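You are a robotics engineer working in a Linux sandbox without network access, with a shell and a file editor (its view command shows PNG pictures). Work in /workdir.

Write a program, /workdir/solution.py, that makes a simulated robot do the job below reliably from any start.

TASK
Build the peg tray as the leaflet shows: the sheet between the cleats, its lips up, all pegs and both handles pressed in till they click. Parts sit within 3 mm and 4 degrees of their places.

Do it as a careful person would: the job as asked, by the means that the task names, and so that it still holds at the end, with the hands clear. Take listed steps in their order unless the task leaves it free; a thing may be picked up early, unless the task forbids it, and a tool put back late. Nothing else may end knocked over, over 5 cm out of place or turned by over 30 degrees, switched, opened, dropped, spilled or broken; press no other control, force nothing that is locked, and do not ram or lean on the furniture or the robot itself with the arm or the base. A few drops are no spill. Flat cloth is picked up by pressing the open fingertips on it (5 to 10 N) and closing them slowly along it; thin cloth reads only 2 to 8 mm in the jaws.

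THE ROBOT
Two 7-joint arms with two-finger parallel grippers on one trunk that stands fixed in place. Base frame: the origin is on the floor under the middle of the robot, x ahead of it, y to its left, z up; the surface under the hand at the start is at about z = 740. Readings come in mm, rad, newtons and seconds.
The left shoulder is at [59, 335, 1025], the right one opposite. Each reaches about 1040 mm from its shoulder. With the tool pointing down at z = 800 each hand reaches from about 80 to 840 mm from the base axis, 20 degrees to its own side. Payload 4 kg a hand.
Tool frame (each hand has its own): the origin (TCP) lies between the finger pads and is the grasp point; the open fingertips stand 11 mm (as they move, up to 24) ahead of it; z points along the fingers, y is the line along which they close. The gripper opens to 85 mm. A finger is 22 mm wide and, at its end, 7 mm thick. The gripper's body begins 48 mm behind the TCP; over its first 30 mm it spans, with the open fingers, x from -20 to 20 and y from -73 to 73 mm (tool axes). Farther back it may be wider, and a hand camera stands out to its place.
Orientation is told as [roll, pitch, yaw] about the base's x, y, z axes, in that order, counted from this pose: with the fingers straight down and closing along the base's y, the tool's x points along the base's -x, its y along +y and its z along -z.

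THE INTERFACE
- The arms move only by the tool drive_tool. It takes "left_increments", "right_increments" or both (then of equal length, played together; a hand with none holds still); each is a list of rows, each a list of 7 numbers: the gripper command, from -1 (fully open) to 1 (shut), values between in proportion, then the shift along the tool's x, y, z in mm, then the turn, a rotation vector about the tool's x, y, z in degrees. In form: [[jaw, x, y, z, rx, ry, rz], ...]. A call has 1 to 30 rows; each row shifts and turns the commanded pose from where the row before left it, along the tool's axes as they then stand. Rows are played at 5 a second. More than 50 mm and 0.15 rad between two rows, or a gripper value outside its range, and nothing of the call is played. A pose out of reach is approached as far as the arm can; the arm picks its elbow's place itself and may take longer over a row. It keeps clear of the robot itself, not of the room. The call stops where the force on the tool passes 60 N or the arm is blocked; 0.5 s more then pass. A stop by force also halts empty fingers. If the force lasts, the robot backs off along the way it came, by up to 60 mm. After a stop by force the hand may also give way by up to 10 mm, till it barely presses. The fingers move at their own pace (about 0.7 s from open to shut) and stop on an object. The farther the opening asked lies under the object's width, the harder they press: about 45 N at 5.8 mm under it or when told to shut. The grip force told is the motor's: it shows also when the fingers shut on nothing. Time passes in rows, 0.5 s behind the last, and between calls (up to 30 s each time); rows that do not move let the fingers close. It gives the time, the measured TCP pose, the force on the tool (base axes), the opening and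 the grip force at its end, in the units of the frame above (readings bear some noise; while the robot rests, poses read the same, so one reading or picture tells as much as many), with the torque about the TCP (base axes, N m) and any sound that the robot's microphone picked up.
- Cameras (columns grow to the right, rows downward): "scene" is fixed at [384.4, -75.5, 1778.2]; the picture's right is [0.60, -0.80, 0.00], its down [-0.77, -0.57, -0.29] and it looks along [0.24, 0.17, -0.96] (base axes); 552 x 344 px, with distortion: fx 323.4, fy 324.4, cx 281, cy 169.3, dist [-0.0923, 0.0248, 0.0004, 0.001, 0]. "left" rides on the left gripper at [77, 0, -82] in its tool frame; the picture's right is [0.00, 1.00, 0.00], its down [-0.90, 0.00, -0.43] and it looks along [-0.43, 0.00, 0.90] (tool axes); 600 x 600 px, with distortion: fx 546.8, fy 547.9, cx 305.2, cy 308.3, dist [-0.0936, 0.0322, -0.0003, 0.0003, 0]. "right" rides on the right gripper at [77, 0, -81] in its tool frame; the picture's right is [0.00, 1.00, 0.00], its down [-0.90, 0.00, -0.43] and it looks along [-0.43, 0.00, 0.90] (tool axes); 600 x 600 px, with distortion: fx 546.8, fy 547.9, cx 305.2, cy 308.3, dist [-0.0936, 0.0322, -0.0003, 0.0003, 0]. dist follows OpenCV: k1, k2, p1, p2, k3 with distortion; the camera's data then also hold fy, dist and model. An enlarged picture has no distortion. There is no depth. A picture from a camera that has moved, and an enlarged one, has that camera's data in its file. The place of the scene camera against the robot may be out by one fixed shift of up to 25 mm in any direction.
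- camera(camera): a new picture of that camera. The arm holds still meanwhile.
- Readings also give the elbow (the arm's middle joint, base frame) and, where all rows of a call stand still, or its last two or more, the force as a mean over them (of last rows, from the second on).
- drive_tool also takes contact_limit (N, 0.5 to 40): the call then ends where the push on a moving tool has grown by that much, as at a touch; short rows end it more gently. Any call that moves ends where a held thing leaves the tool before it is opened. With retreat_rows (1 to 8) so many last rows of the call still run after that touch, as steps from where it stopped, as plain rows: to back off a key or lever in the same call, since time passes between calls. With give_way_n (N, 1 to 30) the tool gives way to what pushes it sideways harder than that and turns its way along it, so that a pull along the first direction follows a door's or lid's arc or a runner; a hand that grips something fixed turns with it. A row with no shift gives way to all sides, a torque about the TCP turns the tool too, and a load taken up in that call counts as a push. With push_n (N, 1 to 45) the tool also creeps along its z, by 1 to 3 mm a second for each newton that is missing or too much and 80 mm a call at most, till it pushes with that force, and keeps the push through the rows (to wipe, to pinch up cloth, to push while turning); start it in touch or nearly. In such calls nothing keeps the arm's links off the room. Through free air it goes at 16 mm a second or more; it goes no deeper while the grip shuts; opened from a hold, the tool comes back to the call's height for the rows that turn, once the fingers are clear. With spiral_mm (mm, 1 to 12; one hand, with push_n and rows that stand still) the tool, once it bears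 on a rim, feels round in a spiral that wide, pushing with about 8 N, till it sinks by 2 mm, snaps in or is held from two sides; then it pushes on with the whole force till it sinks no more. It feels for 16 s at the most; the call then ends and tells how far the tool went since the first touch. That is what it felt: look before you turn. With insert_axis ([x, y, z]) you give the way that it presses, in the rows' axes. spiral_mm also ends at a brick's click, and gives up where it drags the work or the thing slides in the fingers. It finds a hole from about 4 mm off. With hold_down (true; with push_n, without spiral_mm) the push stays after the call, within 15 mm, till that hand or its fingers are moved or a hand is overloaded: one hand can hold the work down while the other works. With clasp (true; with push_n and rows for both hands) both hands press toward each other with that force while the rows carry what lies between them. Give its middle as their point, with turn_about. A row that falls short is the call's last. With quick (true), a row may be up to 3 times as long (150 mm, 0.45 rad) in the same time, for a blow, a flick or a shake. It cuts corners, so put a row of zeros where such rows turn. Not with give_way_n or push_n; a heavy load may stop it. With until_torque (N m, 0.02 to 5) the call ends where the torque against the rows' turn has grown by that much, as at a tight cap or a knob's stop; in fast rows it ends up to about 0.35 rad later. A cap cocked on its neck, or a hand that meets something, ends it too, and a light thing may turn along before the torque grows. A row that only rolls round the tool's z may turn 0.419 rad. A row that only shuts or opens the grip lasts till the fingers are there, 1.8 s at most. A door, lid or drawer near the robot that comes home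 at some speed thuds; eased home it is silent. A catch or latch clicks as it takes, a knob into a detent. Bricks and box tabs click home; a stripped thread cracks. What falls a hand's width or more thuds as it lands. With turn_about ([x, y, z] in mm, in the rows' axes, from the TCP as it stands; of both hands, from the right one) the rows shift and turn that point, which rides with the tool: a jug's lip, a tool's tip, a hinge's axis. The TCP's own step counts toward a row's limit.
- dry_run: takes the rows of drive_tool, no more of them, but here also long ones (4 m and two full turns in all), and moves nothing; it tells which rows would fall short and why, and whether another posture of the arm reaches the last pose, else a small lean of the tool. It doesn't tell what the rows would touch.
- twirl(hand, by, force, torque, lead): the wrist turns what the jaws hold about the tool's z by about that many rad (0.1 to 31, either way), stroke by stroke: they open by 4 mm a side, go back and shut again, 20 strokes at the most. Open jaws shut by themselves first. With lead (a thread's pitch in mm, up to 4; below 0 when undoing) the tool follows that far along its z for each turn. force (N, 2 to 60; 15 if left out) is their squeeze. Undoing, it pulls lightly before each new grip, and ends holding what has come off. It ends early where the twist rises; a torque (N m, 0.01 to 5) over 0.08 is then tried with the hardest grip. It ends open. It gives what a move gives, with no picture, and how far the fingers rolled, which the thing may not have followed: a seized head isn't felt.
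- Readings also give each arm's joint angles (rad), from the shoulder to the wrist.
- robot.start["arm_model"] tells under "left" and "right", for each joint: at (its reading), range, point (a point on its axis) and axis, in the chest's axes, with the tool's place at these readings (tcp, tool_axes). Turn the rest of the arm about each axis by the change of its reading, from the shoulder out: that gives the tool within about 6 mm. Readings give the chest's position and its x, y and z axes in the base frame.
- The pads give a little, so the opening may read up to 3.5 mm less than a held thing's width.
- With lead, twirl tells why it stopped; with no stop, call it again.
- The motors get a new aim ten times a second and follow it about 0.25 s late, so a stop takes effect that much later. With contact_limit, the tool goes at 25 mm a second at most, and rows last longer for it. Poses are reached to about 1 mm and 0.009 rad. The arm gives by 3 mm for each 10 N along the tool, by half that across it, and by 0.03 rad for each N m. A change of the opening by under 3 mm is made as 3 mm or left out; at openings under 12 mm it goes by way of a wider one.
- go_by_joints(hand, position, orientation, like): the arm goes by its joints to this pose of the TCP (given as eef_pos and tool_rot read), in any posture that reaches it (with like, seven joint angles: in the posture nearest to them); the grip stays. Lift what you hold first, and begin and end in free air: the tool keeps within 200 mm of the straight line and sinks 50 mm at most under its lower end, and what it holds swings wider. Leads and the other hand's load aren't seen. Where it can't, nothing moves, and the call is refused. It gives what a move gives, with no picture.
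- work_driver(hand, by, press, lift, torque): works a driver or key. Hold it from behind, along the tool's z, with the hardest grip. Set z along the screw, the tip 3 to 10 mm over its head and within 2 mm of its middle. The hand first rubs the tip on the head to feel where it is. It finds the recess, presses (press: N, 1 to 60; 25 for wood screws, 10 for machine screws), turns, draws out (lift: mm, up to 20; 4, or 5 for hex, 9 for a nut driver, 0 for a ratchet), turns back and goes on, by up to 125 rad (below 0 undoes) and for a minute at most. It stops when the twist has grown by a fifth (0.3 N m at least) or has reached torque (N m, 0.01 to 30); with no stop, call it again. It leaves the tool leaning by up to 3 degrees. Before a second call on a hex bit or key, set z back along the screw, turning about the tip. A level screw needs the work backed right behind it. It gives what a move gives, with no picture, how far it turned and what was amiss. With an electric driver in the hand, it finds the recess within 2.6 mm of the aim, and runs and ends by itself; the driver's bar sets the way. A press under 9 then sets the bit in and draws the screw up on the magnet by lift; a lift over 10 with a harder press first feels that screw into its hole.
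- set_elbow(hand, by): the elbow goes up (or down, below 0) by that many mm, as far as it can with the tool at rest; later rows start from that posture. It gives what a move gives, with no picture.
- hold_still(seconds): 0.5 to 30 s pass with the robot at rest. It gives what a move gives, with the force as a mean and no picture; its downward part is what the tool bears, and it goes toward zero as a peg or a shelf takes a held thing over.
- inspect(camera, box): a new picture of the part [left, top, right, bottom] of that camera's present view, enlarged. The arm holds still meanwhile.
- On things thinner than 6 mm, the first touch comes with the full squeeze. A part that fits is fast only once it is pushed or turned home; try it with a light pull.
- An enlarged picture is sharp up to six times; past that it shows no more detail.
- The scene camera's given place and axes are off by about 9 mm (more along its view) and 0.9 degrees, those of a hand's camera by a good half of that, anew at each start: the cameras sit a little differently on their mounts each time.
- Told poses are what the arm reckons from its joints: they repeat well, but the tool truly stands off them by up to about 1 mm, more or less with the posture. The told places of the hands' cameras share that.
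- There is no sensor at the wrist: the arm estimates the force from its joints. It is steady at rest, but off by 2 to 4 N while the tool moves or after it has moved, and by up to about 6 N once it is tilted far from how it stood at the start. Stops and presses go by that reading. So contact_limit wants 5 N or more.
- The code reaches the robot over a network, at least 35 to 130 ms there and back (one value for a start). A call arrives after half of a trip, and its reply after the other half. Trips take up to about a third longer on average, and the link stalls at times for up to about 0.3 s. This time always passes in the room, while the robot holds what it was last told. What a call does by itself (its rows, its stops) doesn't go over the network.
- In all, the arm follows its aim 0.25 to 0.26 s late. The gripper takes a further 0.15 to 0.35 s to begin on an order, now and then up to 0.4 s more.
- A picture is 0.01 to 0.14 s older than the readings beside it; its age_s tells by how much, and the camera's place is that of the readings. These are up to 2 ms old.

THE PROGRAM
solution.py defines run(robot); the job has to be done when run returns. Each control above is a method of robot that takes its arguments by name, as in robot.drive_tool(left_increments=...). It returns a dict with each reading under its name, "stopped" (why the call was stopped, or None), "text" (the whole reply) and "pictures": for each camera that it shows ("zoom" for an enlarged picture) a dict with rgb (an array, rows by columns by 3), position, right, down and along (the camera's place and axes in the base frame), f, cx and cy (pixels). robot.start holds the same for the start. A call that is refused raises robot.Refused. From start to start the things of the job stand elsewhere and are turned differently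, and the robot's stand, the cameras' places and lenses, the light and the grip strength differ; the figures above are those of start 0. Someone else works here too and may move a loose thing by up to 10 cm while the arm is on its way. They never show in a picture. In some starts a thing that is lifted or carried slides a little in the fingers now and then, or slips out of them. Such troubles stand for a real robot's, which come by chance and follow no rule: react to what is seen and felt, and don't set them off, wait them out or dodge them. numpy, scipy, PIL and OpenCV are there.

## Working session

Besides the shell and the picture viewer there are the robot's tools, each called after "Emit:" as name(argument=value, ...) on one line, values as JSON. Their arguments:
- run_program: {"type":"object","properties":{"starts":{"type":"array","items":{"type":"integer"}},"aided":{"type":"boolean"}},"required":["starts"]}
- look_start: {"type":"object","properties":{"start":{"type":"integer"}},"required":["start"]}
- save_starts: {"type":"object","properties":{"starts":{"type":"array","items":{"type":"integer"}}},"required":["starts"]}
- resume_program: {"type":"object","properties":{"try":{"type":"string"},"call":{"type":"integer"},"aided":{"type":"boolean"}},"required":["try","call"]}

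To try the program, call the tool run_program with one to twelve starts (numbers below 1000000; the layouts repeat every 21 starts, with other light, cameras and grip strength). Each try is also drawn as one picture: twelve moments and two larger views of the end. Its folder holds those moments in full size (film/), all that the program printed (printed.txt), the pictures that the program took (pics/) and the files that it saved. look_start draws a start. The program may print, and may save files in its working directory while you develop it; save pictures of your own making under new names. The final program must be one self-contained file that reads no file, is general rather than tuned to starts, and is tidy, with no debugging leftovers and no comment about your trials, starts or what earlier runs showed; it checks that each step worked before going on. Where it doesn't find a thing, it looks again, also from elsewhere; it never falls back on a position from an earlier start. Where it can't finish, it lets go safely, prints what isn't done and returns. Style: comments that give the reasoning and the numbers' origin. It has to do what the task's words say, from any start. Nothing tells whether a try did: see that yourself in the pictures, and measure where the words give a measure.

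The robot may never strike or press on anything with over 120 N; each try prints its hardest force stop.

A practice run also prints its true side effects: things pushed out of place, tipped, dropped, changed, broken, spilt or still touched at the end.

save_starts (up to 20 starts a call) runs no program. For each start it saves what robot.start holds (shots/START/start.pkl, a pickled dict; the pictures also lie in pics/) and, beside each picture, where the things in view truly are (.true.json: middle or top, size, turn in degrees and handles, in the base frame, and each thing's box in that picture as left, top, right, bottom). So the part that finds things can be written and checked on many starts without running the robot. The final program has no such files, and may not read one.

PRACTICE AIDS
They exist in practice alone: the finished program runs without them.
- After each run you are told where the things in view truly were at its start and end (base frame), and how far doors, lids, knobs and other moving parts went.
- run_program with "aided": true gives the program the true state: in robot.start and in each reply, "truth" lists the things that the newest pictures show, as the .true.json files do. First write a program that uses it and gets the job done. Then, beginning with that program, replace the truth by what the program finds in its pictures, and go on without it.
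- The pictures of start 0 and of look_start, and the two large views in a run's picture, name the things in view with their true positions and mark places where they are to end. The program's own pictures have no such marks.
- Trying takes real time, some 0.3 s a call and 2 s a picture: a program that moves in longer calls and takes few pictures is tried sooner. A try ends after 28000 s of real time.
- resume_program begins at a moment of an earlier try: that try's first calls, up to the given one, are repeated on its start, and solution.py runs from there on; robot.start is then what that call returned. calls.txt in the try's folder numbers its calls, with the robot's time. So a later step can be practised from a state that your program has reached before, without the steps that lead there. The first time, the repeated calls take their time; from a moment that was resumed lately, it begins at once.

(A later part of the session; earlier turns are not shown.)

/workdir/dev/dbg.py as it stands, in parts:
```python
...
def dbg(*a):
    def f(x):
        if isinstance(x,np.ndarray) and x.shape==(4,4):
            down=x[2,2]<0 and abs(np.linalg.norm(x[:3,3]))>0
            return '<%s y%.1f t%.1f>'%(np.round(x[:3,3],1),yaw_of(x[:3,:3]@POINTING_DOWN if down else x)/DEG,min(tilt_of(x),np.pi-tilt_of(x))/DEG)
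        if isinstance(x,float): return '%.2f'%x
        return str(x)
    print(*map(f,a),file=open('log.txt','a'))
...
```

```bash
cd /workdir && cat src/2_view.py dev/dbg.py dev/sum.sh
```

```text
# ---------------------------------------------------------------- pictures

def told_frame(picture):
    u, _, v = np.linalg.svd(np.c_[picture["right"], picture["down"], picture["along"]])
    return pose(picture["position"], u @ v)


def hidden(eye, points, tool, opening, margin=1.5):
    """Which points that hand hides from the eye."""
    to_tool = inverse(tool)
    eye = apply(to_tool, eye)
    way = apply(to_tool, points) - eye + 1e-9
    behind = np.zeros(way.shape[:-1], bool)
    for low, high in hand_boxes(opening):
        a, b = (low - margin - eye) / way, (high + margin - eye) / way
        enter, leave = np.minimum(a, b).max(-1), np.maximum(a, b).min(-1)
        behind |= (0 < enter) & (enter < np.minimum(leave, 1))
    return behind


class View:
    """One picture with the geometry of its camera, and the hands (tool, opening) that may be in it."""

    def __init__(self, picture, mount_error=np.zeros(6), hands=()):
        self.rgb = np.asarray(picture["rgb"], np.float32)
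        self.size = np.array(self.rgb.shape[1::-1])
        self.told = told_frame(picture)
        self.frame = nudged(self.told, mount_error)
        self.focal = np.array([picture["f"], picture.get("fy", picture["f"])])
        self.centre = np.array([picture["cx"], picture["cy"]])
        self.lens = np.asarray(picture.get("dist", np.zeros(5)), float)
        self.hands = hands
        soft = cv2.GaussianBlur(self.rgb, (0, 0), 0.7)
        # The root keeps the glints on metal from outweighing its outline.
        root = 20 * np.sqrt(soft + 4)
        self.slopes = np.concatenate([np.gradient(root, axis=1), np.gradient(root, axis=0)], -1)
        # Ratios of colours hold under any light; the 8 keeps the grain of black out.
        self.log = np.log(soft + 8)

    @property
    def eye(self):
        return self.frame[:3, 3]

    def _distort(self, n):
        x, y = n[..., 0], n[..., 1]
        r = x * x + y * y
        k1, k2, p1, p2, k3 = self.lens
        g = 1 + r * (k1 + r * (k2 + r * k3))
        return np.stack([x * g + 2 * p1 * x * y + p2 * (r + 2 * x * x),
                         y * g + p1 * (r + 2 * y * y) + 2 * p2 * x * y], -1)

    def pixel(self, points):
        q = (np.asarray(points, float) - self.eye) @ self.frame[:3, :3]
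        n = np.clip(q[..., :2] / np.maximum(q[..., 2:], 1e-3), -2, 2)
        return self._distort(n) * self.focal + self.centre

    def ray(self, pixels):
        wanted = (np.asarray(pixels, float) - self.centre) / self.focal
        n = wanted.copy()
        for _ in range(8):
            n += wanted - self._distort(n)
        return unit(np.concatenate([n, np.ones(n.shape[:-1] + (1,))], -1) @ self.frame[:3, :3].T)

    def at_height(self, pixels, z):
        d = self.ray(pixels)
        return self.eye + d * ((z - self.eye[2]) / np.minimum(d[..., 2:], -0.05))

    def scale(self, point):
        """Pixels for each mm at that point."""
        return self.focal[0] / max((point - self.eye) @ self.frame[:3, 2], 1.0)

    def shows(self, points):
        """Which points lie in the picture and aren't behind a hand."""
        px = self.pixel(points)
        seen = np.all((px > 3) & (px < self.size - 4), -1)
        for tool, opening in self.hands:
            seen &= ~hidden(self.eye, points, tool, opening)
        return seen

    @staticmethod
    def _sample(image, pixels):
        flat = np.asarray(pixels).reshape(-1, 2).T[::-1]
        out = [map_coordinates(image[..., c], flat, order=1, mode="nearest")
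               for c in range(image.shape[2])]
        return np.stack(out, -1).reshape(np.shape(pixels)[:-1] + (-1,))

    def colour(self, points):
        return self._sample(self.log, self.pixel(points))

    def edge_strength(self, pixels, normals):
        """Change of colour for each pixel across an edge, whichever side is the brighter."""
        s = self._sample(self.slopes, pixels)
        return np.linalg.norm(s[..., :3] * normals[..., :1] + s[..., 3:] * normals[..., 1:], axis=-1)

    def clear_to(self, point):
        """For each pixel, whether the sight is free as far as that point."""
        coarse = np.stack(np.meshgrid(*(np.arange(2, size, 4) for size in self.size)), -1)
        seen = self.shows(self.eye + self.ray(coarse) * np.linalg.norm(point - self.eye))
        return cv2.resize(seen.astype(np.uint8), tuple(self.size), interpolation=cv2.INTER_NEAREST) > 0

    def lines(self):
        """0 to 1 for each of eight directions and each pixel: how plain an edge lies across it."""
        across = np.array([np.linalg.norm(self.slopes[..., :3] * x + self.slopes[..., 3:] * y, axis=-1)
                           for x, y, _ in circle(16)[:8].astype(np.float32)])
        plain = np.maximum(across - np.roll(across, 4, 0), 0)
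        return plain / (plain + 5)

    def judge(self, point, slack):
        """A function that tells, from 0 to 1, how well each pixel of an outline near that point lies
        on the edge of something grey, give or take slack mm. Colour tells on the table, sharp
        lines tell on the grey sheet. Where the sight isn't clear, it says what a faint edge would."""
        clear, slack = self.clear_to(point), slack * self.scale(point)
        window = (2 * round(0.6 * slack) + 1,) * 2
        lines = np.stack([cv2.blur(cv2.dilate(line, np.ones(window)), window) for line in self.lines], -1)

        def score(pixels, normals):
            inner, on, outer = (tuple(np.clip(pixels + side * normals + 0.5, 0, self.size - 1).astype(int).T[::-1])
                                for side in (-slack, 0, slack))
            direction = np.round(np.arctan2(normals[:, 1:], normals[:, :1]) * 8 / np.pi).astype(int) % 8
            both = (parting(self.log[inner], self.log[outer]) + lines[(*on, direction)]) / 2
            return np.where(clear[inner] & clear[outer], both, 0.35).mean(0)
        return score

    def best_shift(self, pixels, normals, reach):
        """The shift that lays an outline on the picture's edges."""
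        span = np.arange(-np.ceil(reach), np.ceil(reach) + 1)
        shifts = grid(span, span)[:, :2]
        strength = self.edge_strength(pixels + shifts[:, None], normals)
        # The root lets an edge all the way round count for more than a short, hard one.
        return shifts[np.sqrt(strength).mean(1).argmax()]

    def edges(self, pixels, normals, reach):
        """The edge across each outline point, and whether there is one."""
        span = np.arange(-reach, reach + 0.01, 0.25)
        strength = self.edge_strength(pixels[:, None] + normals[:, None] * span[:, None],
                                      normals[:, None])
        peak = strength.max(1, keepdims=True)
        near = abs(span - span[strength.argmax(1)][:, None]) <= 1.25
        weight = np.maximum(strength - 0.7 * peak, 1e-9) * near
        offset = (weight * span).sum(1) / weight.sum(1)
        found = (peak[:, 0] > 4) & (abs(offset) < reach - 0.4)    # grain gives up to 3
        return pixels + normals * offset[:, None], found

    def from_above(self, z, step):
        """The picture laid out on the table's plan at height z: points, colours, what's seen."""
        corners = self.at_height(grid((0, self.size[0]), (0, self.size[1]))[:, :2], z)
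        low = np.maximum(corners.min(0)[:2], [380, -600])     # a little more than the table
        high = np.maximum(np.minimum(corners.max(0)[:2], [1150, 1000]), low + 4 * step)
        x, y = np.meshgrid(np.arange(low[0], high[0], step), np.arange(low[1], high[1], step))
        points = np.stack([x, y, 0 * x + z], -1)
        px = self.pixel(points).astype(np.float32)
        blur = max(0.4 * step * self.scale(points.mean((0, 1))), 0.3)
        colours = cv2.remap(cv2.GaussianBlur(self.log, (0, 0), min(blur, 3)), px[..., 0], px[..., 1],
                            cv2.INTER_LINEAR, borderMode=cv2.BORDER_REPLICATE)
        return points, colours, self.shows(points)


# With log colours, 2G - R - B is 0.5 on the table and 0.05 on grey; R - B is 1.3 on the board.
def is_yellow(c):
    return c[..., 0] - c[..., 2] > 0.6


def is_green(c):
    return (2 * c[..., 1] - c[..., 0] - c[..., 2] > 0.27) & ~is_yellow(c)


def is_blue(c):
    return (c[..., 2] - c[..., 0] > 0.1) & ~is_green(c)


def is_grey(c):
    return ~is_green(c) & ~is_yellow(c)


def is_metal(c):
    return is_grey(c) & ~is_blue(c)


def patch_means(image, step, span):
    """Offsets (mm) about a point of a plan picture, and a function that gives for each of
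    its points the mean over a patch of these offsets."""
    count = int(span / step)
    around = np.stack(np.meshgrid(*[np.arange(-count, count + 1) * step] * 2), -1)
    image = np.ascontiguousarray(image, np.float32)
    return around, lambda patch: cv2.filter2D(image, -1, (patch / patch.sum()).astype(np.float32))


def peaks(score, least, apart, most):
    """Flat indices of the best local peaks."""
    found = np.flatnonzero((score == maximum_filter(score, 2 * apart + 1)) & (score > least))
    return found[np.argsort(-score.flat[found])][:most]


def parting(inner, outer):
    """0 to 1: how well two colours tell of the edge of something grey."""
    change = np.linalg.norm(inner - outer, axis=-1)
    return change / (change + 0.2) * np.where(is_metal(inner), 1, 0.3)


def beside(colours, step, offset):
    """For each point of a plan picture, the colour that lies so many mm from it."""
    return cv2.warpAffine(colours, np.c_[np.eye(2), -offset[:2] / step], colours.shape[1::-1],
                          borderMode=cv2.BORDER_REPLICATE)


def spots(view, z, step=2.0):
    """Scores and poses at height z of grey spots as big as a peg's head, which is about
    as round from the side as from above."""
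    points, colours, seen = view.from_above(z, step)
    edges = np.sort([parting(beside(colours, step, 8.5 * way), beside(colours, step, 16 * way))
                     for way in circle(16)], 0)
    score = edges[2:10].mean(0) * seen * is_metal(colours)      # a spot has an edge all round, but for its stem
    return [(score.flat[k], pose(points.reshape(-1, 3)[k])) for k in peaks(score, 0.3, 8, 20)]


def bars(view, z, step=2.0):
    """Scores and poses at height z of grey, straight bars as long and thick as a handle's.
    Lips and edges look much the same, so two legs to one side add to the score."""
    points, colours, seen = view.from_above(z, step)
    yaws, ridges, fits = steps(0, 177, 3), [], []
    for yaw in yaws:
        left, right = (beside(colours, step, side * turn(yaw * UP)[:, 1]) for side in (-8.5, 8.5))
        ridges.append(np.minimum(parting(colours, left), parting(colours, right)).astype(np.float32))

    def along(ridge, yaw, xs, ys):
        return np.mean([beside(ridge, step, at) for at in grid(xs, ys) @ turn(yaw * UP).T], 0)

    for yaw, ridge, crossing in zip(yaws, ridges, np.roll(ridges, len(yaws) // 2, 0)):
        legs = [[along(crossing, yaw, [x], side * np.arange(14, 40, 5)) for x in (-LEG_X, LEG_X)] for side in (-1, 1)]
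        fits.append(along(ridge, yaw, range(-44, 45, 4), [0]) + 0.5 * np.min(legs, 1).max(0))
    best, score = np.argmax(fits, 0), np.max(fits, 0) * seen
    return [(score.flat[k], upright(*points.reshape(-1, 3)[k], yaws[best.flat[k]])) for k in peaks(score, 0.4, 10, 20)]


def rim(view, frame, hole, radius, reach):
    """The pixel of a hole's middle, sought within reach mm of its place in frame; or None."""
    ring = circle(40)
    middle = apply(frame, hole)
    seen = view.shows(apply(frame, hole + radius * ring))
    if seen.mean() < 0.7:
        return None
    ring = ring[seen]
    pixels = view.pixel(apply(frame, hole + radius * ring))
    along = view.pixel(apply(frame, hole + radius * ring + 0.1 * np.cross(UP, ring))) - pixels
    normals = unit(along[:, ::-1] * [1, -1])
    scale = view.scale(middle)
    shift = view.best_shift(pixels, normals, reach * scale)
    edge, found = view.edges(pixels + shift, normals, 1.5 + 0.4 * scale)
    if found.sum() < 24:
        return None
    off, lines = ((edge - pixels) * normals).sum(1)[found], np.c_[normals, np.ones(len(ring))][found]
    fit = least_squares(lambda x: lines @ x - off, [*shift, 0], loss="cauchy", f_scale=0.3)
    if (abs(fit.fun) < 0.5 + 0.1 * scale).sum() < 24 or abs(fit.x[2]) > 0.7 + 0.4 * scale:
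        return None
    return view.pixel(middle) + fit.x[:2]


# How far each of a pose's six numbers may stray in a fit: free, or held.
FLAT = np.array([50, 50, 1e-3, 1e-6, 1e-6, 1.0])
NEARLY_FLAT = np.array([50, 50, 5, 0.013, 0.013, 1.0])
LOOSE = np.array([50, 50, 50, 1.0, 1.0, 1.0])


class Plate:
    """A flat thing that is known by the colour along its border and by its holes."""

    def __init__(self, holes, radii, half=None, border=None, own_colour=None):
        self.holes, self.radii = np.array(holes, float), np.array(radii)
        self.half, self.border, self.own_colour = half, border, own_colour

    def search(self, view, z, step=3.0):
        """Its pose to about 3 mm and 1 degree anywhere in the picture, or None: a template
        asks for its own colour just inside the outline and for another just outside."""
        points, colours, seen = view.from_above(z, step)
        # Unseen places don't vote; the margin keeps the picture's edge from being mirrored.
        votes = np.pad(np.where(self.own_colour(colours), 1, -1) * seen, 70)
        around, mean = patch_means(votes, step, np.hypot(*self.half) + 26)
        best = (0.45, None)     # 1 is a full match, half of the outline in sight gives 0.5
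        for yaw in steps(0, 178, 2):
            out = abs(around @ turn(yaw * UP)[:2, :2]) - self.half
            inside = (out.max(-1) < 0) & (out > -self.border).any(-1)
            outside = (out.max(-1) > 0) & (out.max(-1) < 18)
            match = (mean(inside) - mean(outside))[70:-70, 70:-70] / 2
            if match.max() > best[0]:
                best = (match.max(), upright(*points.reshape(-1, 3)[match.argmax()], yaw))
        return best[1]

    def sightings(self, view, frame, reach):
        """Hole numbers with the pixels at which these holes are seen."""
        found = {i: rim(view, frame, hole, radius, reach)
                 for i, (hole, radius) in enumerate(zip(self.holes, self.radii))}
        return {i: px for i, px in found.items() if px is not None}

    def measure(self, view, frame, reach=3, freedom=FLAT, least=2):
        """The pose fitted to the holes near frame's, with the holes used; or (None, {})."""
        seen = self.sightings(view, frame, reach)
        while len(seen) >= least:
            holes, pixels = self.holes[list(seen)], np.array(list(seen.values()))
            fit = least_squares(
                lambda x: np.r_[(view.pixel(apply(nudged(frame, x * freedom), holes)) - pixels).ravel(), x],
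                np.zeros(6), method="lm")
            fitted = nudged(frame, fit.x * freedom)
            miss = np.hypot(*fit.fun[:-6].reshape(-1, 2).T) / view.scale(fitted[:3, 3])
            if miss.max() < 0.15 * reach + 0.01 * np.ptp(holes, axis=0).max():
                return fitted, seen
            del seen[list(seen)[miss.argmax()]]
        return None, {}


# The sheet leaves 28 mm at the board's ends bare, and 10 along its sides.
BOARD = Plate(np.r_[PEG_HOLES, HANDLE_HOLES], [PEG_HOLE_R] * 6 + [HANDLE_HOLE_R] * 4,
              BOARD_HALF, np.array([24, 8]), is_yellow)
SHEET = Plate(PEG_HOLES, [SHEET_HOLE_R] * 6, SHEET_HALF, np.array([30, 30]), is_grey)
BOARD_ENDS = Plate(HANDLE_HOLES, [HANDLE_HOLE_R] * 4)
np.set_printoptions(precision=2,suppress=True,linewidth=200)
def dbg(*a):
    def f(x):
        if isinstance(x,np.ndarray) and x.shape==(4,4):
            down=x[2,2]<0 and abs(np.linalg.norm(x[:3,3]))>0
            return '<%s y%.1f t%.1f>'%(np.round(x[:3,3],1),yaw_of(x[:3,:3]@POINTING_DOWN if down else x)/DEG,min(tilt_of(x),np.pi-tilt_of(x))/DEG)
        if isinstance(x,float): return '%.2f'%x
        return str(x)
    print(*map(f,a),file=open('log.txt','a'))
def show(arm,t=''):
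    r=arm.cell.reply
    dbg('  ',t,arm.name[0],r['time_s'],arm.tool,'aim-err',arm.tool[:3,3]-arm.aim[:3,3],'F',arm.reading('contact_force'),'o',arm.opening,[l[:400] for l in r['text'].split('\n') if not l.startswith(('left_','right_','chest','time_s')) and 'joints allow' not in l] or '')
def nearest_truth(cell,kind,frame):
    c=apply(frame,[0,0,3.5 if kind is PEG else 19]); T=[t for t in cell.robot.last_truth if kind.name in t['name']]
    if not T: return None,c
    return min(T,key=lambda t:np.linalg.norm(np.array(t['centre'])-c)),c
def keep(tag,**d):
    import pickle
    keep.n=getattr(keep,'n',0)+1
    d['views']=[dict(rgb=v.rgb.astype(np.uint8),frame=v.frame,focal=v.focal,centre=v.centre,lens=v.lens,hands=v.hands) for v in d['views']]
    pickle.dump(d,open('%s%02d.pkl'%(tag,keep.n),'wb')); return keep.n
def stray_truth(cell,kind,frame,views):
    t,c=nearest_truth(cell,kind,frame); n=keep('stray',kind=kind.name,frame=frame,views=views,truth=t)
    if t: d=np.array(t['centre'])-c; dbg('   #%d true-found'%n,d,'tilt',t['tilt'],'WRONG' if np.linalg.norm(d)>2.5 or abs(t['tilt']-tilt_of(frame)/DEG)>6 else '')
def watch_truth(arm,kind,found,seat,views):
    cell=arm.cell; t,c=nearest_truth(cell,kind,found); n=keep('watch',kind=kind.name,frame=found,seat=seat,tool=arm.tool,views=views,truth=t)
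    if t: d=np.array(t['centre'])-c; dbg('   #%d true-found'%n,d,'tilt',t['tilt'],tilt_of(found)/DEG,'WRONG' if np.linalg.norm(d)>3.2 or abs(t['tilt']-tilt_of(found)/DEG)>2.5 else '')
def held_truth(arm,grip): pass
def own_truth(arm,kind,held,found,view):
    t,c=nearest_truth(arm.cell,kind,held); n=keep('own',kind=kind.name,frame=found,held=held,tool=arm.tool,views=[view],truth=t)
    if t: dbg('   #%d true-believed'%n,np.array(t['centre'])-c,'tilt',t['tilt'])

class Spy:
    def __init__(s,r): s.__dict__.update(r=r,n=0,last_truth=[],known={})
    def __setattr__(s,k,v): setattr(s.r,k,v)
    def __getattr__(s,k):
        f=getattr(s.r,k)
        if not callable(f) or isinstance(f,type): return f
        def g(**a):
            import time; t0=time.time(); s.__dict__['n']+=1
            try: r=f(**a)
            finally: e=TIMES.setdefault(k,[0,0]); e[0]+=1; e[1]=round(e[1]+time.time()-t0,1)
            if r.get('time_s',0)>CAP: dbg('DONE CAP'); raise SystemExit
            for l in r['text'].split('\n'):
                if ('heard' in l and l!='heard: snap') or l.startswith('stopped') and 'contact_limit' not in a: dbg('      NOTE [%d %s %s]'%(s.n,k,r.get('time_s')),l[:300])
            if k in('camera','inspect'):
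                s.__dict__['last_truth']=r.get('truth',[])
                for t in s.last_truth:
                    if 'peg' in t['name'] or 'handle' in t['name']: continue
                    o=s.known.get(t['name']); c=np.array(t['centre']); s.known[t['name']]=c
                    if o is not None and np.linalg.norm(c-o)>6 and ('sheet' not in t['name'] or c[2]<752): dbg('      MOVED [%d]'%s.n,t['name'],o,c,t['yaw'])
            return r
        return g
LOG=[]
TIMES={}
CAP=1500
#!/bin/bash
# usage: sum.sh RUN [extra pattern]
cd /workdir; for d in $(ls -d runs/$1_start* | sort -t t -k3 -n); do echo "== $d"; grep -E "SETBACK|NOTE|MOVED|SLID|SPIRAL|TAMPED|UNSEEN|DONE|pressed False|SHORT|STOPPED${2:+|$2}" $d/log.txt | cut -c1-${W:-260}; done
```

```bash
cd /workdir && cat src/6_sheet.py; cat dev/lib.py dev/w1.py; ls
```

```text
# ---------------------------------------------------------------- the sheet

def lip_grip(side, flip, lean):
    """The tool in the sheet's frame, gripping the middle of a lip as low as it can: the
    sheet's weight pries at the jaws, and the lip's 18 mm are all the lever that they have."""
    axes = turn([0, lean, 0]) @ turn(flip * UP) @ POINTING_DOWN
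    tip = np.array([0, side * LIP_Y, SHEET_THICK + 0.5 + 11 * abs(np.sin(lean))])
    return pose(tip - FINGERTIP * axes[:, 2], axes)


def plan_sheet(cell, sheet):
    """The arm, its place on the sheet, and the sheet's half turn on the board: the grip
    that leans and turns least and hides least from the other hand's camera."""
    plans = []
    for arm, side, flip, half, lean in itertools.product(
            (cell.left, cell.right), (-1, 1), (0, np.pi), (0, np.pi), steps(-30, 30, 5)):
        hold = lip_grip(side, flip, lean)
        pick, place = sheet @ hold, cell.board @ upright(0, 0, 0, half) @ hold
        if arm.reaches(shifted(pick, 50 * UP), shifted(place, 50 * UP)):
            to_eye = unit(cell.other(arm).shoulder - cell.board[:3, 3])
            in_sight = to_eye @ ((place - cell.board)[:3, 3] / LIP_Y + place[:3, 0])
            cost = abs(lean) + 0.1 * abs(arm.twist(pick) - arm.twist(place)) + 0.15 * in_sight
            plans.append((cost, arm, hold, half))
    if not plans:
        raise Setback("the sheet is out of reach")
    return min(plans, key=lambda plan: plan[0])[1:]


def measure_sheet(view, guess, reach, least=4):
    """The pose of the sheet's underside from its holes, which are seen on its top; or None."""
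    top = SHEET.measure(view, nudged(guess, [0, 0, SHEET_THICK, 0, 0, 0]), reach, LOOSE, least)[0]
    if top is not None and reach > 3:
        top = SHEET.measure(view, top, 2, LOOSE, least)[0]
    return None if top is None else nudged(top, [0, 0, -SHEET_THICK, 0, 0, 0])


def find_sheet(cell, expected):
    """The sheet's pose, and the view that shows it."""
    top, view = cell.find_plate(cell.left, SHEET, TABLE_Z + 10, expected)
    sheet = nudged(top, [0, 0, -SHEET_THICK, 0, 0, 0])
    if sheet[2, 3] < TABLE_Z + 3:
        flat = SHEET.measure(view, upright(*top[:2, 3], TABLE_Z + SHEET_THICK, yaw_of(top)))[0]
        sheet = sheet if flat is None else shifted(flat, -SHEET_THICK * UP)
    return sheet, view


def is_laid(view, sheet, board):
    """Between the cleats the sheet has 1 mm of play; on one, its middle is 2 mm too high."""
    board = BOARD_ENDS.measure(view, board, 6, NEARLY_FLAT, 3)[0]
    if board is None or sheet is None:
        return False
    off = inverse(board) @ nearest_turn(sheet, board)
    corners = grid((-1, 1), (-1, 1)) * [*SHEET_HALF, 0]
    dbg("is_laid", off, abs(apply(off, corners) - corners)[:, :2].max())
    return abs(apply(off, corners) - corners)[:, :2].max() < 1.9 and off[2, 3] < 1.3


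def take_sheet(arm, sheet, hold):
    """Grips the lip; gives the sheet's pose in the tool."""
    pick = sheet @ hold
    arm.travel(shifted(pick, 60 * UP), opening=25)
    if not SHEET.sightings(arm.look(), nudged(sheet, [0, 0, SHEET_THICK, 0, 0, 0]), 3):
        raise Setback("the sheet isn't where it was")
    arm.settle(shifted(pick, 24 * UP))
    if not arm.feel(shifted(arm.aim, -20 * UP), 6):
        arm.feel(shifted(arm.aim, -12 * UP), 6, 1.5)
    show(arm, "felt"); dbg("depth", (arm.tool - pick)[:3, 3])
    if arm.tool[2, 3] > pick[2, 3] + 5:
        raise Setback("the fingers came down on the lip")
    arm.drive([shifted(arm.tool, UP)] * 2)
    arm.grasp(SHEET_THICK)
    return inverse(arm.tool) @ sheet


def lift_sheet(arm):
    """Lifts till the far edge is 20 mm over the cleats. A weak grip lets it hang by up to
    25 degrees, which the jaws tell: 17 mm of droop for each mm that they are pried open."""
    low, shut, height = arm.aim, arm.opening, 0
    while height < (wanted := min(45 + 17 * (arm.opening - shut), 140)):
        height = wanted + 10
        arm.go(shifted(low, height * UP), step=10)
    show(arm, "lifted %.0f %.1f" % (height, arm.reading("grasp_force")))
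    return TABLE_Z + height


def lower_sheet(arm, eye, grip, board, half):
    """Steers the sheet over the cleats by the other hand's pictures, and sets it down.
    The droop is left alone: the far edge lands first, and the sheet levels as the lip follows."""
    lip = pose(apply(inverse(grip), FINGERTIP * UP))
    arm.go(board @ upright(0, 0, 12, half) @ inverse(grip), step=10, grip=grip)
    for _ in range(6):
        view = eye.look()
        followed = BOARD_ENDS.measure(view, board, 4)[0]
        if followed is not None and gap(followed, board)[0] > 0.8:
            board = followed
        goal, seen = board @ upright(0, 0, 0, half), measure_sheet(view, arm.tool @ grip, 12, 3)
        if seen is None:
            dbg("UNSEEN")
            break
        droop = Rotation.from_matrix((inverse(goal) @ seen)[:3, :3]).as_rotvec()[0]
        level = seen @ lip @ pose(axes=turn([-droop, 0, 0])) @ inverse(lip)
        off = inverse(goal) @ level
        dbg("sheet in board", len(SHEET.sightings(view, nudged(seen, [0, 0, 2, 0, 0, 0]), 2)), off, "droop", droop / DEG, "slid", inverse(arm.tool @ grip) @ level, "board", None if followed is None else inverse(board) @ followed)
        if off[2, 3] < 10 and abs(off[:2, 3]).max() < 0.45 and abs(yaw_of(off)) < 0.2 * DEG:
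            break
        grip = inverse(arm.tool) @ level
        arm.go(shifted(goal, 7 * UP) @ inverse(level) @ arm.aim, step=8, grip=grip)
    arm.feel(shifted(arm.aim, -16 * UP), 6, 1.5)
    arm.release(8)
    arm.go(shifted(arm.aim, 60 * UP), step=15)


def lay_sheet(cell):
    sheet, view = find_sheet(cell, cell.sheet_place)
    if is_laid(view, sheet, cell.board):
        return
    arm, hold, half = plan_sheet(cell, sheet)
    eye = cell.other(arm)
    dbg("sheet", sheet, "plan", arm.name, hold, half)

    def watch(plate):
        """Leaning far back, the eye leaves the other arm room; it picks the side where that hides least."""
        holes, holder = apply(cell.board, PEG_HOLES), cell.board @ upright(0, 0, 7, half) @ hold
        stands = [eye.viewpoint(cell.board[:3, 3], 450, 65 * DEG, aside=aside) for aside in steps(0, 45, 15)]
        eye.travel(min(stands, key=lambda tool: hidden((tool @ eye.mount)[:3, 3], holes, holder, 2, 9).sum()), opening=85)
        view = eye.look()
        board = plate.measure(view, cell.board, 6, NEARLY_FLAT, 3)[0]
        if board is None:
            raise Setback("the board isn't where it was")
        return board

    nearly_there = gap(nearest_turn(sheet, cell.board), cell.board)[0] < 15
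    board = watch(BOARD_ENDS) if nearly_there else None
    grip = take_sheet(arm, sheet, hold)
    z = lift_sheet(arm)
    if not nearly_there:
        # It is turned near the table's front edge, where its corners clear the leaflet.
        x, y = np.clip(cell.board[0, 3] - 80, 580, 640), cell.board[1, 3] + arm.side * 340
        yaws = yaw_of(sheet), yaw_of(cell.board) + half
        cell.sheet_place = np.array([x, y, TABLE_Z])
        arm.go(*(upright(x, y, z, yaw) @ inverse(grip) for yaw in yaws), step=20, grip=grip)
        board = watch(BOARD)
        arm.go(upright(*board[:2, 3], z, yaw_of(board) + half) @ inverse(grip), step=20, grip=grip)
    cell.sheet_place = board[:3, 3]
    lower_sheet(arm, eye, grip, board, half)
    view = cell.find_board(cell.left)
    if not is_laid(view, measure_sheet(view, cell.board, 6), cell.board):
        raise Setback("the sheet doesn't lie between the cleats")
import pickle,json,time,sys,glob,os
for _f in sorted(glob.glob('/workdir/src/[1-8]*.py')): exec(compile(open(_f).read(),_f,'exec'))
np.set_printoptions(precision=2,suppress=True,linewidth=200)
def dbg(*a): print(*[fmt(x) if isinstance(x,np.ndarray) and x.shape==(4,4) else x for x in a])
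def tool(s,h): return pose(s[h+'_eef_pos'],Rotation.from_euler('xyz',s[h+'_tool_rot']).as_matrix()@POINTING_DOWN)
def mkview(d):
    f=d['frame']; v=View(dict(rgb=d['rgb'],position=f[:3,3],right=f[:3,0],down=f[:3,1],along=f[:3,2],f=d['focal'][0],fy=d['focal'][1],cx=d['centre'][0],cy=d['centre'][1],dist=d['lens']),hands=d['hands']); return v
def kept(f):
    d=pickle.load(open(f,'rb')); d['views']=[mkview(v) for v in d['views']]; d['kind']=PEG if d['kind']=='peg' else HANDLE; return d
def draw(v,items,im=None,col=(255,0,0)):
    im=v.rgb.astype(np.uint8).copy() if im is None else im
    for S,f,sunk in items:
        p,n=S.outline(v,f,sunk); P=apply(f,p)
        for q,s in zip(v.pixel(P),v.shows(P)): cv2.circle(im,(int(round(q[0]*16)),int(round(q[1]*16))),14 if s else 6,col if s else (0,0,255),-1,cv2.LINE_AA,4)
    return im
def dots(v,P,im=None,col=(0,255,0)):
    im=v.rgb.astype(np.uint8).copy() if im is None else im
    for q in v.pixel(P): cv2.circle(im,(int(round(q[0]*16)),int(round(q[1]*16))),12,col,-1,cv2.LINE_AA,4)
    return im
def save(ims,cols=3,name='/tmp/a.png'):
    ims=list(ims)
    while len(ims)%cols: ims.append(0*ims[0])
    cv2.imwrite(name,np.vstack([np.hstack(ims[k:k+cols]) for k in range(0,len(ims),cols)])[...,::-1])
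def fmt(f): return '%s yaw %.1f tilt %.1f'%(f[:3,3],yaw_of(f)/DEG,tilt_of(f)/DEG)
def run_dir(n): return sorted(glob.glob('/workdir/runs/%03d_*'%n if isinstance(n,int) else '/workdir/runs/%03d_start%d'%n))[0]
def pics(n,h=''): return sorted(f[:-4] for f in glob.glob(run_dir(n)+'/pics/*%s*.png'%h))
def lp(f,corr=np.zeros(6),opening=85):
    p=json.load(open(f+'.json')); p['rgb']=cv2.imread(f+'.png')[...,::-1].copy()
    h=f.split('_')[-1]; hands=[]
    if h in('left','right'):
        m=pose([77,0,-81.5],np.array([[0,1,0],[-.9026,0,-.4305],[-.4305,0,.9026]]).T); hands=[(told_frame(p)@inverse(m),opening)]
    return View(p,corr,hands)
def sheetpics(fs,cols=4,size=400):
    ims=[]
    for f in fs:
        im=cv2.resize(cv2.imread(f+'.png')[...,::-1],(size,size),interpolation=cv2.INTER_AREA).copy(); cv2.putText(im,os.path.basename(f),(5,20),0,.6,(255,0,255),2); ims.append(im)
    save(ims,cols)
exec(open('/workdir/dev/lib.py').read())
ims=[]
for f in sys.argv[1:]:
    d=kept(f)
    for v in d['views']:
        im=draw(v,[(d['kind'],d['frame'],False)])
        if 'seat' in d: im=dots(v,apply(d['seat'],(d['kind'].holes.holes[:,None]+d['kind'].holes.radii[0]*circle(24)).reshape(-1,3)),im)
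        ims.append(im)
save(ims,2 if 'watch' in f else 3)
__pycache__
dev
pics
runs
shots
solution.py
src
src_v1
src_v2
src_v3
start0
```

```bash
cd /workdir && cat > dev/mk.sh <<'E'
#!/bin/bash
# usage: mk.sh [experiment.py]
cd /workdir; cat src/[1-9]*.py dev/dbg.py $1 > solution.py; export OMP_NUM_THREADS=1; python3 -c "import solution"; python3 -m pyflakes solution.py 2>/dev/null | grep -i undefined
E
sed -i 's/^CAP=1500/CAP=2200/' dev/dbg.py; dev/mk.sh dev/e8.py
```

```text
(no output)
```

Emit:
run_program(starts=[0,1,2,3,4,5,6,7], aided=true)

```text
start 0: the program ran to its end; ended at 1421 s after 456 calls; force stops 0; side effects: none; picture: runs/030_start0/film.png
truly, at the start (base frame, mm): tray board middle [682.0, 187.0, 750.0], turned -110.0 degrees; facing sheet middle [685.0, 534.0, 749.0], turned 174.0 degrees; locating peg middle [555.0, -52.0, 761.0], turned -90.0 degrees; locating peg middle [555.0, -100.0, 761.0], turned -90.0 degrees; locating peg middle [555.0, -148.0, 761.0], turned -90.0 degrees; locating peg middle [605.0, -52.0, 761.0], turned -90.0 degrees; locating peg middle [605.0, -100.0, 761.0], turned -90.0 degrees; locating peg middle [605.0, -148.0, 761.0], turned -90.0 degrees; carrying handle middle [740.0, -65.0, 775.0], turned -90.0 degrees; carrying handle middle [740.0, -135.0, 775.0], turned -90.0 degrees
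truly, at the end (base frame, mm): tray board middle [682.0, 186.0, 750.0], turned -110.0 degrees; facing sheet middle [682.0, 187.0, 765.0], turned -110.0 degrees; locating peg middle [556.0, -48.0, 767.0], turned -75.0 degrees; locating peg middle [555.0, -100.0, 761.0], turned -90.0 degrees; locating peg middle [555.0, -148.0, 761.0], turned -90.0 degrees; locating peg middle [596.0, -17.0, 753.0], turned -49.0 degrees; locating peg middle [605.0, -100.0, 761.0], turned -90.0 degrees; locating peg middle [605.0, -148.0, 761.0], turned -90.0 degrees; carrying handle middle [736.0, 333.0, 775.0], turned -110.0 degrees; carrying handle middle [740.0, -135.0, 775.0], turned -90.0 degrees; leaflet middle [993.0, 166.0, 873.0], turned -100.0 degrees
part 5: induced
part 5: it can't be reached
part 5: it can't be reached
part 5: it can't be reached
part 5: it can't be reached
part 5: it can't be reached
not done: part 5
part 1: induced
part 1: it can't be reached
part 1: it can't be reached
part 1: it can't be reached
part 1: it can't be reached
part 1: it can't be reached
not done: part 1
part 6: induced

start 1: the program ran to its end; ended at 1220 s after 464 calls; force stops 0; side effects: none; picture: runs/030_start1/film.png
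truly, at the start (base frame, mm): tray board middle [651.0, 194.0, 750.0], turned -82.0 degrees; facing sheet middle [670.0, 601.0, 749.0], turned 67.0 degrees; locating peg middle [555.0, -52.0, 761.0], turned -90.0 degrees; locating peg middle [555.0, -100.0, 761.0], turned -90.0 degrees; locating peg middle [555.0, -148.0, 761.0], turned -90.0 degrees; locating peg middle [605.0, -52.0, 761.0], turned -90.0 degrees; locating peg middle [605.0, -100.0, 761.0], turned -90.0 degrees; locating peg middle [605.0, -148.0, 761.0], turned -90.0 degrees; carrying handle middle [740.0, -65.0, 775.0], turned -90.0 degrees; carrying handle middle [740.0, -135.0, 775.0], turned -90.0 degrees
truly, at the end (base frame, mm): tray board middle [651.0, 194.0, 750.0], turned -82.0 degrees; facing sheet middle [651.0, 194.0, 765.0], turned -82.0 degrees; locating peg middle [714.0, 102.0, 762.0], turned 114.0 degrees; locating peg middle [555.0, -100.0, 761.0], turned -90.0 degrees; locating peg middle [555.0, -148.0, 761.0], turned -90.0 degrees; locating peg middle [603.0, 187.0, 761.0], turned -176.0 degrees; locating peg middle [605.0, -100.0, 761.0], turned -90.0 degrees; locating peg middle [605.0, -148.0, 761.0], turned -90.0 degrees; carrying handle middle [674.0, 39.0, 775.0], turned -82.0 degrees; carrying handle middle [740.0, -135.0, 775.0], turned -90.0 degrees; leaflet middle [1007.0, 106.0, 873.0], turned -94.0 degrees
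part 3: induced
part 0: induced
part 6: it isn't where it was
part 6: induced

start 2: the program ran to its end; ended at 1929 s after 645 calls; force stops 0; side effects: pt handle0 on the floor; picture: runs/030_start2/film.png
truly, at the start (base frame, mm): tray board middle [705.0, 181.0, 750.0], turned 1.0 degrees; facing sheet middle [738.0, 419.0, 749.0], turned -179.0 degrees; locating peg middle [555.0, -102.0, 761.0], turned -90.0 degrees; locating peg middle [555.0, -150.0, 761.0], turned -90.0 degrees; locating peg middle [555.0, -198.0, 761.0], turned -90.0 degrees; locating peg middle [605.0, -102.0, 761.0], turned -90.0 degrees; locating peg middle [605.0, -150.0, 761.0], turned -90.0 degrees; locating peg middle [605.0, -198.0, 761.0], turned -90.0 degrees; carrying handle middle [740.0, -115.0, 775.0], turned -90.0 degrees; carrying handle middle [740.0, -185.0, 775.0], turned -90.0 degrees
truly, at the end (base frame, mm): tray board middle [705.0, 181.0, 750.0], turned 1.0 degrees; facing sheet middle [706.0, 182.0, 765.0], turned -179.0 degrees; locating peg middle [605.0, 228.0, 762.0], turned 48.0 degrees; locating peg middle [555.0, -150.0, 761.0], turned -90.0 degrees; locating peg middle [555.0, -198.0, 761.0], turned -90.0 degrees; locating peg middle [606.0, 130.0, 761.0], turned -25.0 degrees; locating peg middle [605.0, -150.0, 761.0], turned -90.0 degrees; locating peg middle [605.0, -198.0, 761.0], turned -90.0 degrees; carrying handle middle [103.0, 301.0, 6.0], turned -141.0 degrees; carrying handle middle [740.0, -185.0, 775.0], turned -90.0 degrees; leaflet middle [1019.0, 227.0, 873.0], turned -98.0 degrees
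part 0: induced
part 1: induced
part 6: induced
part 6: it isn't to be seen
part 6: it isn't to be seen
part 6: it isn't to be seen
part 6: it isn't to be seen
part 6: it isn't to be seen
not done: part 6

start 3: the program ran to its end; ended at 1696 s after 563 calls; force stops 0; side effects: none; picture: runs/030_start3/film.png
truly, at the start (base frame, mm): tray board middle [693.0, 244.0, 750.0], turned 170.0 degrees; facing sheet middle [705.0, 599.0, 749.0], turned -128.0 degrees; locating peg middle [555.0, -52.0, 761.0], turned -90.0 degrees; locating peg middle [555.0, -100.0, 761.0], turned -90.0 degrees; locating peg middle [555.0, -148.0, 761.0], turned -90.0 degrees; locating peg middle [605.0, -52.0, 761.0], turned -90.0 degrees; locating peg middle [605.0, -100.0, 761.0], turned -90.0 degrees; locating peg middle [605.0, -148.0, 761.0], turned -90.0 degrees; carrying handle middle [740.0, -65.0, 775.0], turned -90.0 degrees; carrying handle middle [740.0, -135.0, 775.0], turned -90.0 degrees
truly, at the end (base frame, mm): tray board middle [693.0, 244.0, 750.0], turned 170.0 degrees; facing sheet middle [693.0, 244.0, 765.0], turned 171.0 degrees; locating peg middle [174.0, 47.0, 61.0], turned -83.0 degrees; locating peg middle [555.0, -100.0, 761.0], turned -90.0 degrees; locating peg middle [555.0, -148.0, 761.0], turned -90.0 degrees; locating peg middle [701.0, 292.0, 762.0], turned -166.0 degrees; locating peg middle [605.0, -100.0, 761.0], turned -90.0 degrees; locating peg middle [605.0, -148.0, 761.0], turned -90.0 degrees; carrying handle middle [667.0, 0.0, 746.0], turned 88.0 degrees; carrying handle middle [740.0, -135.0, 775.0], turned -90.0 degrees
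part 2: induced
part 0: induced
part 0: it isn't to be seen
part 0: it isn't to be seen
part 0: it isn't to be seen
part 0: it isn't to be seen
part 0: it isn't to be seen
not done: part 0
part 6: induced
part 6: it can't be reached
part 6: it can't be reached
part 6: it can't be reached
part 6: it can't be reached
part 6: it can't be reached
not done: part 6

start 4: the program ran to its end; ended at 1544 s after 467 calls; force stops 0; side effects: none; picture: runs/030_start4/film.png
truly, at the start (base frame, mm): tray board middle [669.0, 129.0, 750.0], turned -99.0 degrees; facing sheet middle [792.0, 478.0, 749.0], turned -1.0 degrees; locating peg middle [555.0, -102.0, 761.0], turned -90.0 degrees; locating peg middle [555.0, -150.0, 761.0], turned -90.0 degrees; locating peg middle [555.0, -198.0, 761.0], turned -90.0 degrees; locating peg middle [605.0, -102.0, 761.0], turned -90.0 degrees; locating peg middle [605.0, -150.0, 761.0], turned -90.0 degrees; locating peg middle [605.0, -198.0, 761.0], turned -90.0 degrees; carrying handle middle [740.0, -115.0, 775.0], turned -90.0 degrees; carrying handle middle [740.0, -185.0, 775.0], turned -90.0 degrees
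truly, at the end (base frame, mm): tray board middle [670.0, 128.0, 750.0], turned -100.0 degrees; facing sheet middle [670.0, 129.0, 765.0], turned -99.0 degrees; locating peg middle [555.0, -102.0, 761.0], turned -90.0 degrees; locating peg middle [555.0, -150.0, 761.0], turned -90.0 degrees; locating peg middle [555.0, -198.0, 761.0], turned -90.0 degrees; locating peg middle [638.0, 235.0, 761.0], turned 4.0 degrees; locating peg middle [605.0, -150.0, 761.0], turned -90.0 degrees; locating peg middle [605.0, -198.0, 761.0], turned -90.0 degrees; carrying handle middle [740.0, -115.0, 775.0], turned -90.0 degrees; carrying handle middle [740.0, -185.0, 775.0], turned -90.0 degrees
sheet: the jaws shut to 0.0 mm instead of 2.0
part 5: induced
part 3: it can't be reached
part 3: it can't be reached
part 3: it can't be reached
part 3: it can't be reached
part 3: it can't be reached
part 3: it can't be reached
not done: part 3
part 6: it isn't where it was
part 6: it isn't to be seen
part 6: it isn't to be seen
part 6: it isn't to be seen
part 6: it isn't to be seen
part 6: it isn't to be seen
not done: part 6

start 5: the program ran to its end; ended at 971 s after 438 calls; force stops 0; side effects: none; picture: runs/030_start5/film.png
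truly, at the start (base frame, mm): tray board middle [671.0, 146.0, 750.0], turned -2.0 degrees; facing sheet middle [744.0, 428.0, 749.0], turned -3.0 degrees; locating peg middle [555.0, -152.0, 761.0], turned -90.0 degrees; locating peg middle [555.0, -200.0, 761.0], turned -90.0 degrees; locating peg middle [555.0, -248.0, 761.0], turned -90.0 degrees; locating peg middle [605.0, -152.0, 761.0], turned -90.0 degrees; locating peg middle [605.0, -200.0, 761.0], turned -90.0 degrees; locating peg middle [605.0, -248.0, 761.0], turned -90.0 degrees; carrying handle middle [740.0, -165.0, 775.0], turned -90.0 degrees; carrying handle middle [740.0, -235.0, 775.0], turned -90.0 degrees
truly, at the end (base frame, mm): tray board middle [673.0, 144.0, 750.0], turned -1.0 degrees; facing sheet middle [673.0, 144.0, 765.0], turned -1.0 degrees; locating peg middle [772.0, 93.0, 761.0], turned -3.0 degrees; locating peg middle [574.0, 195.0, 762.0], turned -53.0 degrees; carrying handle middle [516.0, 147.0, 775.0], turned 179.0 degrees; carrying handle middle [740.0, -235.0, 775.0], turned -90.0 degrees
part 1: induced
part 4: induced
part 6: induced

start 6: the program ran to its end; ended at 2206 s after 729 calls; force stops 0; side effects: pt peg0 on the floor; pt peg3 on the floor; pt handle0 is still touched; picture: runs/030_start6/film.png
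truly, at the start (base frame, mm): tray board middle [679.0, 174.0, 750.0], turned 145.0 degrees; facing sheet middle [732.0, 572.0, 749.0], turned -170.0 degrees; locating peg middle [555.0, -52.0, 761.0], turned -90.0 degrees; locating peg middle [555.0, -100.0, 761.0], turned -90.0 degrees; locating peg middle [555.0, -148.0, 761.0], turned -90.0 degrees; locating peg middle [605.0, -52.0, 761.0], turned -90.0 degrees; locating peg middle [605.0, -100.0, 761.0], turned -90.0 degrees; locating peg middle [605.0, -148.0, 761.0], turned -90.0 degrees; carrying handle middle [740.0, -65.0, 775.0], turned -90.0 degrees; carrying handle middle [740.0, -135.0, 775.0], turned -90.0 degrees
truly, at the end (base frame, mm): tray board middle [679.0, 174.0, 750.0], turned 145.0 degrees; facing sheet middle [679.0, 174.0, 765.0], turned 145.0 degrees; locating peg middle [472.0, 217.0, 16.0], turned 146.0 degrees; locating peg middle [555.0, -100.0, 761.0], turned -90.0 degrees; locating peg middle [555.0, -148.0, 761.0], turned -90.0 degrees; locating peg middle [234.0, 228.0, 16.0], turned -53.0 degrees; locating peg middle [605.0, -100.0, 761.0], turned -90.0 degrees; locating peg middle [605.0, -148.0, 761.0], turned -90.0 degrees; carrying handle middle [551.0, 264.0, 800.0], turned -35.0 degrees; carrying handle middle [740.0, -135.0, 775.0], turned -90.0 degrees
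sheet: the sheet doesn't lie between the cleats
part 3: induced
part 3: it isn't to be seen
part 3: it isn't to be seen
part 3: it isn't to be seen
part 3: it isn't to be seen
part 3: it isn't to be seen
not done: part 3
part 0: induced
part 0: it isn't to be seen
part 0: it isn't to be seen
part 0: it isn't to be seen
part 0: it isn't to be seen
part 0: it isn't to be seen
not done: part 0
part 6: induced

start 7: the program ran to its end; ended at 1821 s after 616 calls; force stops 0; side effects: none; picture: runs/030_start7/film.png
truly, at the start (base frame, mm): tray board middle [698.0, 247.0, 750.0], turned -18.0 degrees; facing sheet middle [727.0, 528.0, 749.0], turned 173.0 degrees; locating peg middle [555.0, -2.0, 761.0], turned -90.0 degrees; locating peg middle [555.0, -50.0, 761.0], turned -90.0 degrees; locating peg middle [555.0, -98.0, 761.0], turned -90.0 degrees; locating peg middle [605.0, -2.0, 761.0], turned -90.0 degrees; locating peg middle [605.0, -50.0, 761.0], turned -90.0 degrees; locating peg middle [605.0, -98.0, 761.0], turned -90.0 degrees; carrying handle middle [740.0, -15.0, 775.0], turned -90.0 degrees; carrying handle middle [740.0, -85.0, 775.0], turned -90.0 degrees
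truly, at the end (base frame, mm): tray board middle [697.0, 246.0, 750.0], turned -18.0 degrees; facing sheet middle [696.0, 246.0, 765.0], turned 162.0 degrees; locating peg middle [807.0, 262.0, 761.0], turned 67.0 degrees; locating peg middle [555.0, -50.0, 761.0], turned -90.0 degrees; locating peg middle [555.0, -98.0, 761.0], turned -90.0 degrees; locating peg middle [712.0, 293.0, 761.0], turned -82.0 degrees; locating peg middle [605.0, -50.0, 761.0], turned -90.0 degrees; locating peg middle [605.0, -98.0, 761.0], turned -90.0 degrees; carrying handle middle [745.0, -33.0, 762.0], turned 94.0 degrees; carrying handle middle [740.0, -85.0, 775.0], turned -90.0 degrees
part 2: induced
part 0: induced
part 0: it slipped out of the jaws
part 6: induced
part 6: it can't be reached
part 6: it can't be reached
part 6: it can't be reached
part 6: it can't be reached
part 6: it can't be reached
not done: part 6
```

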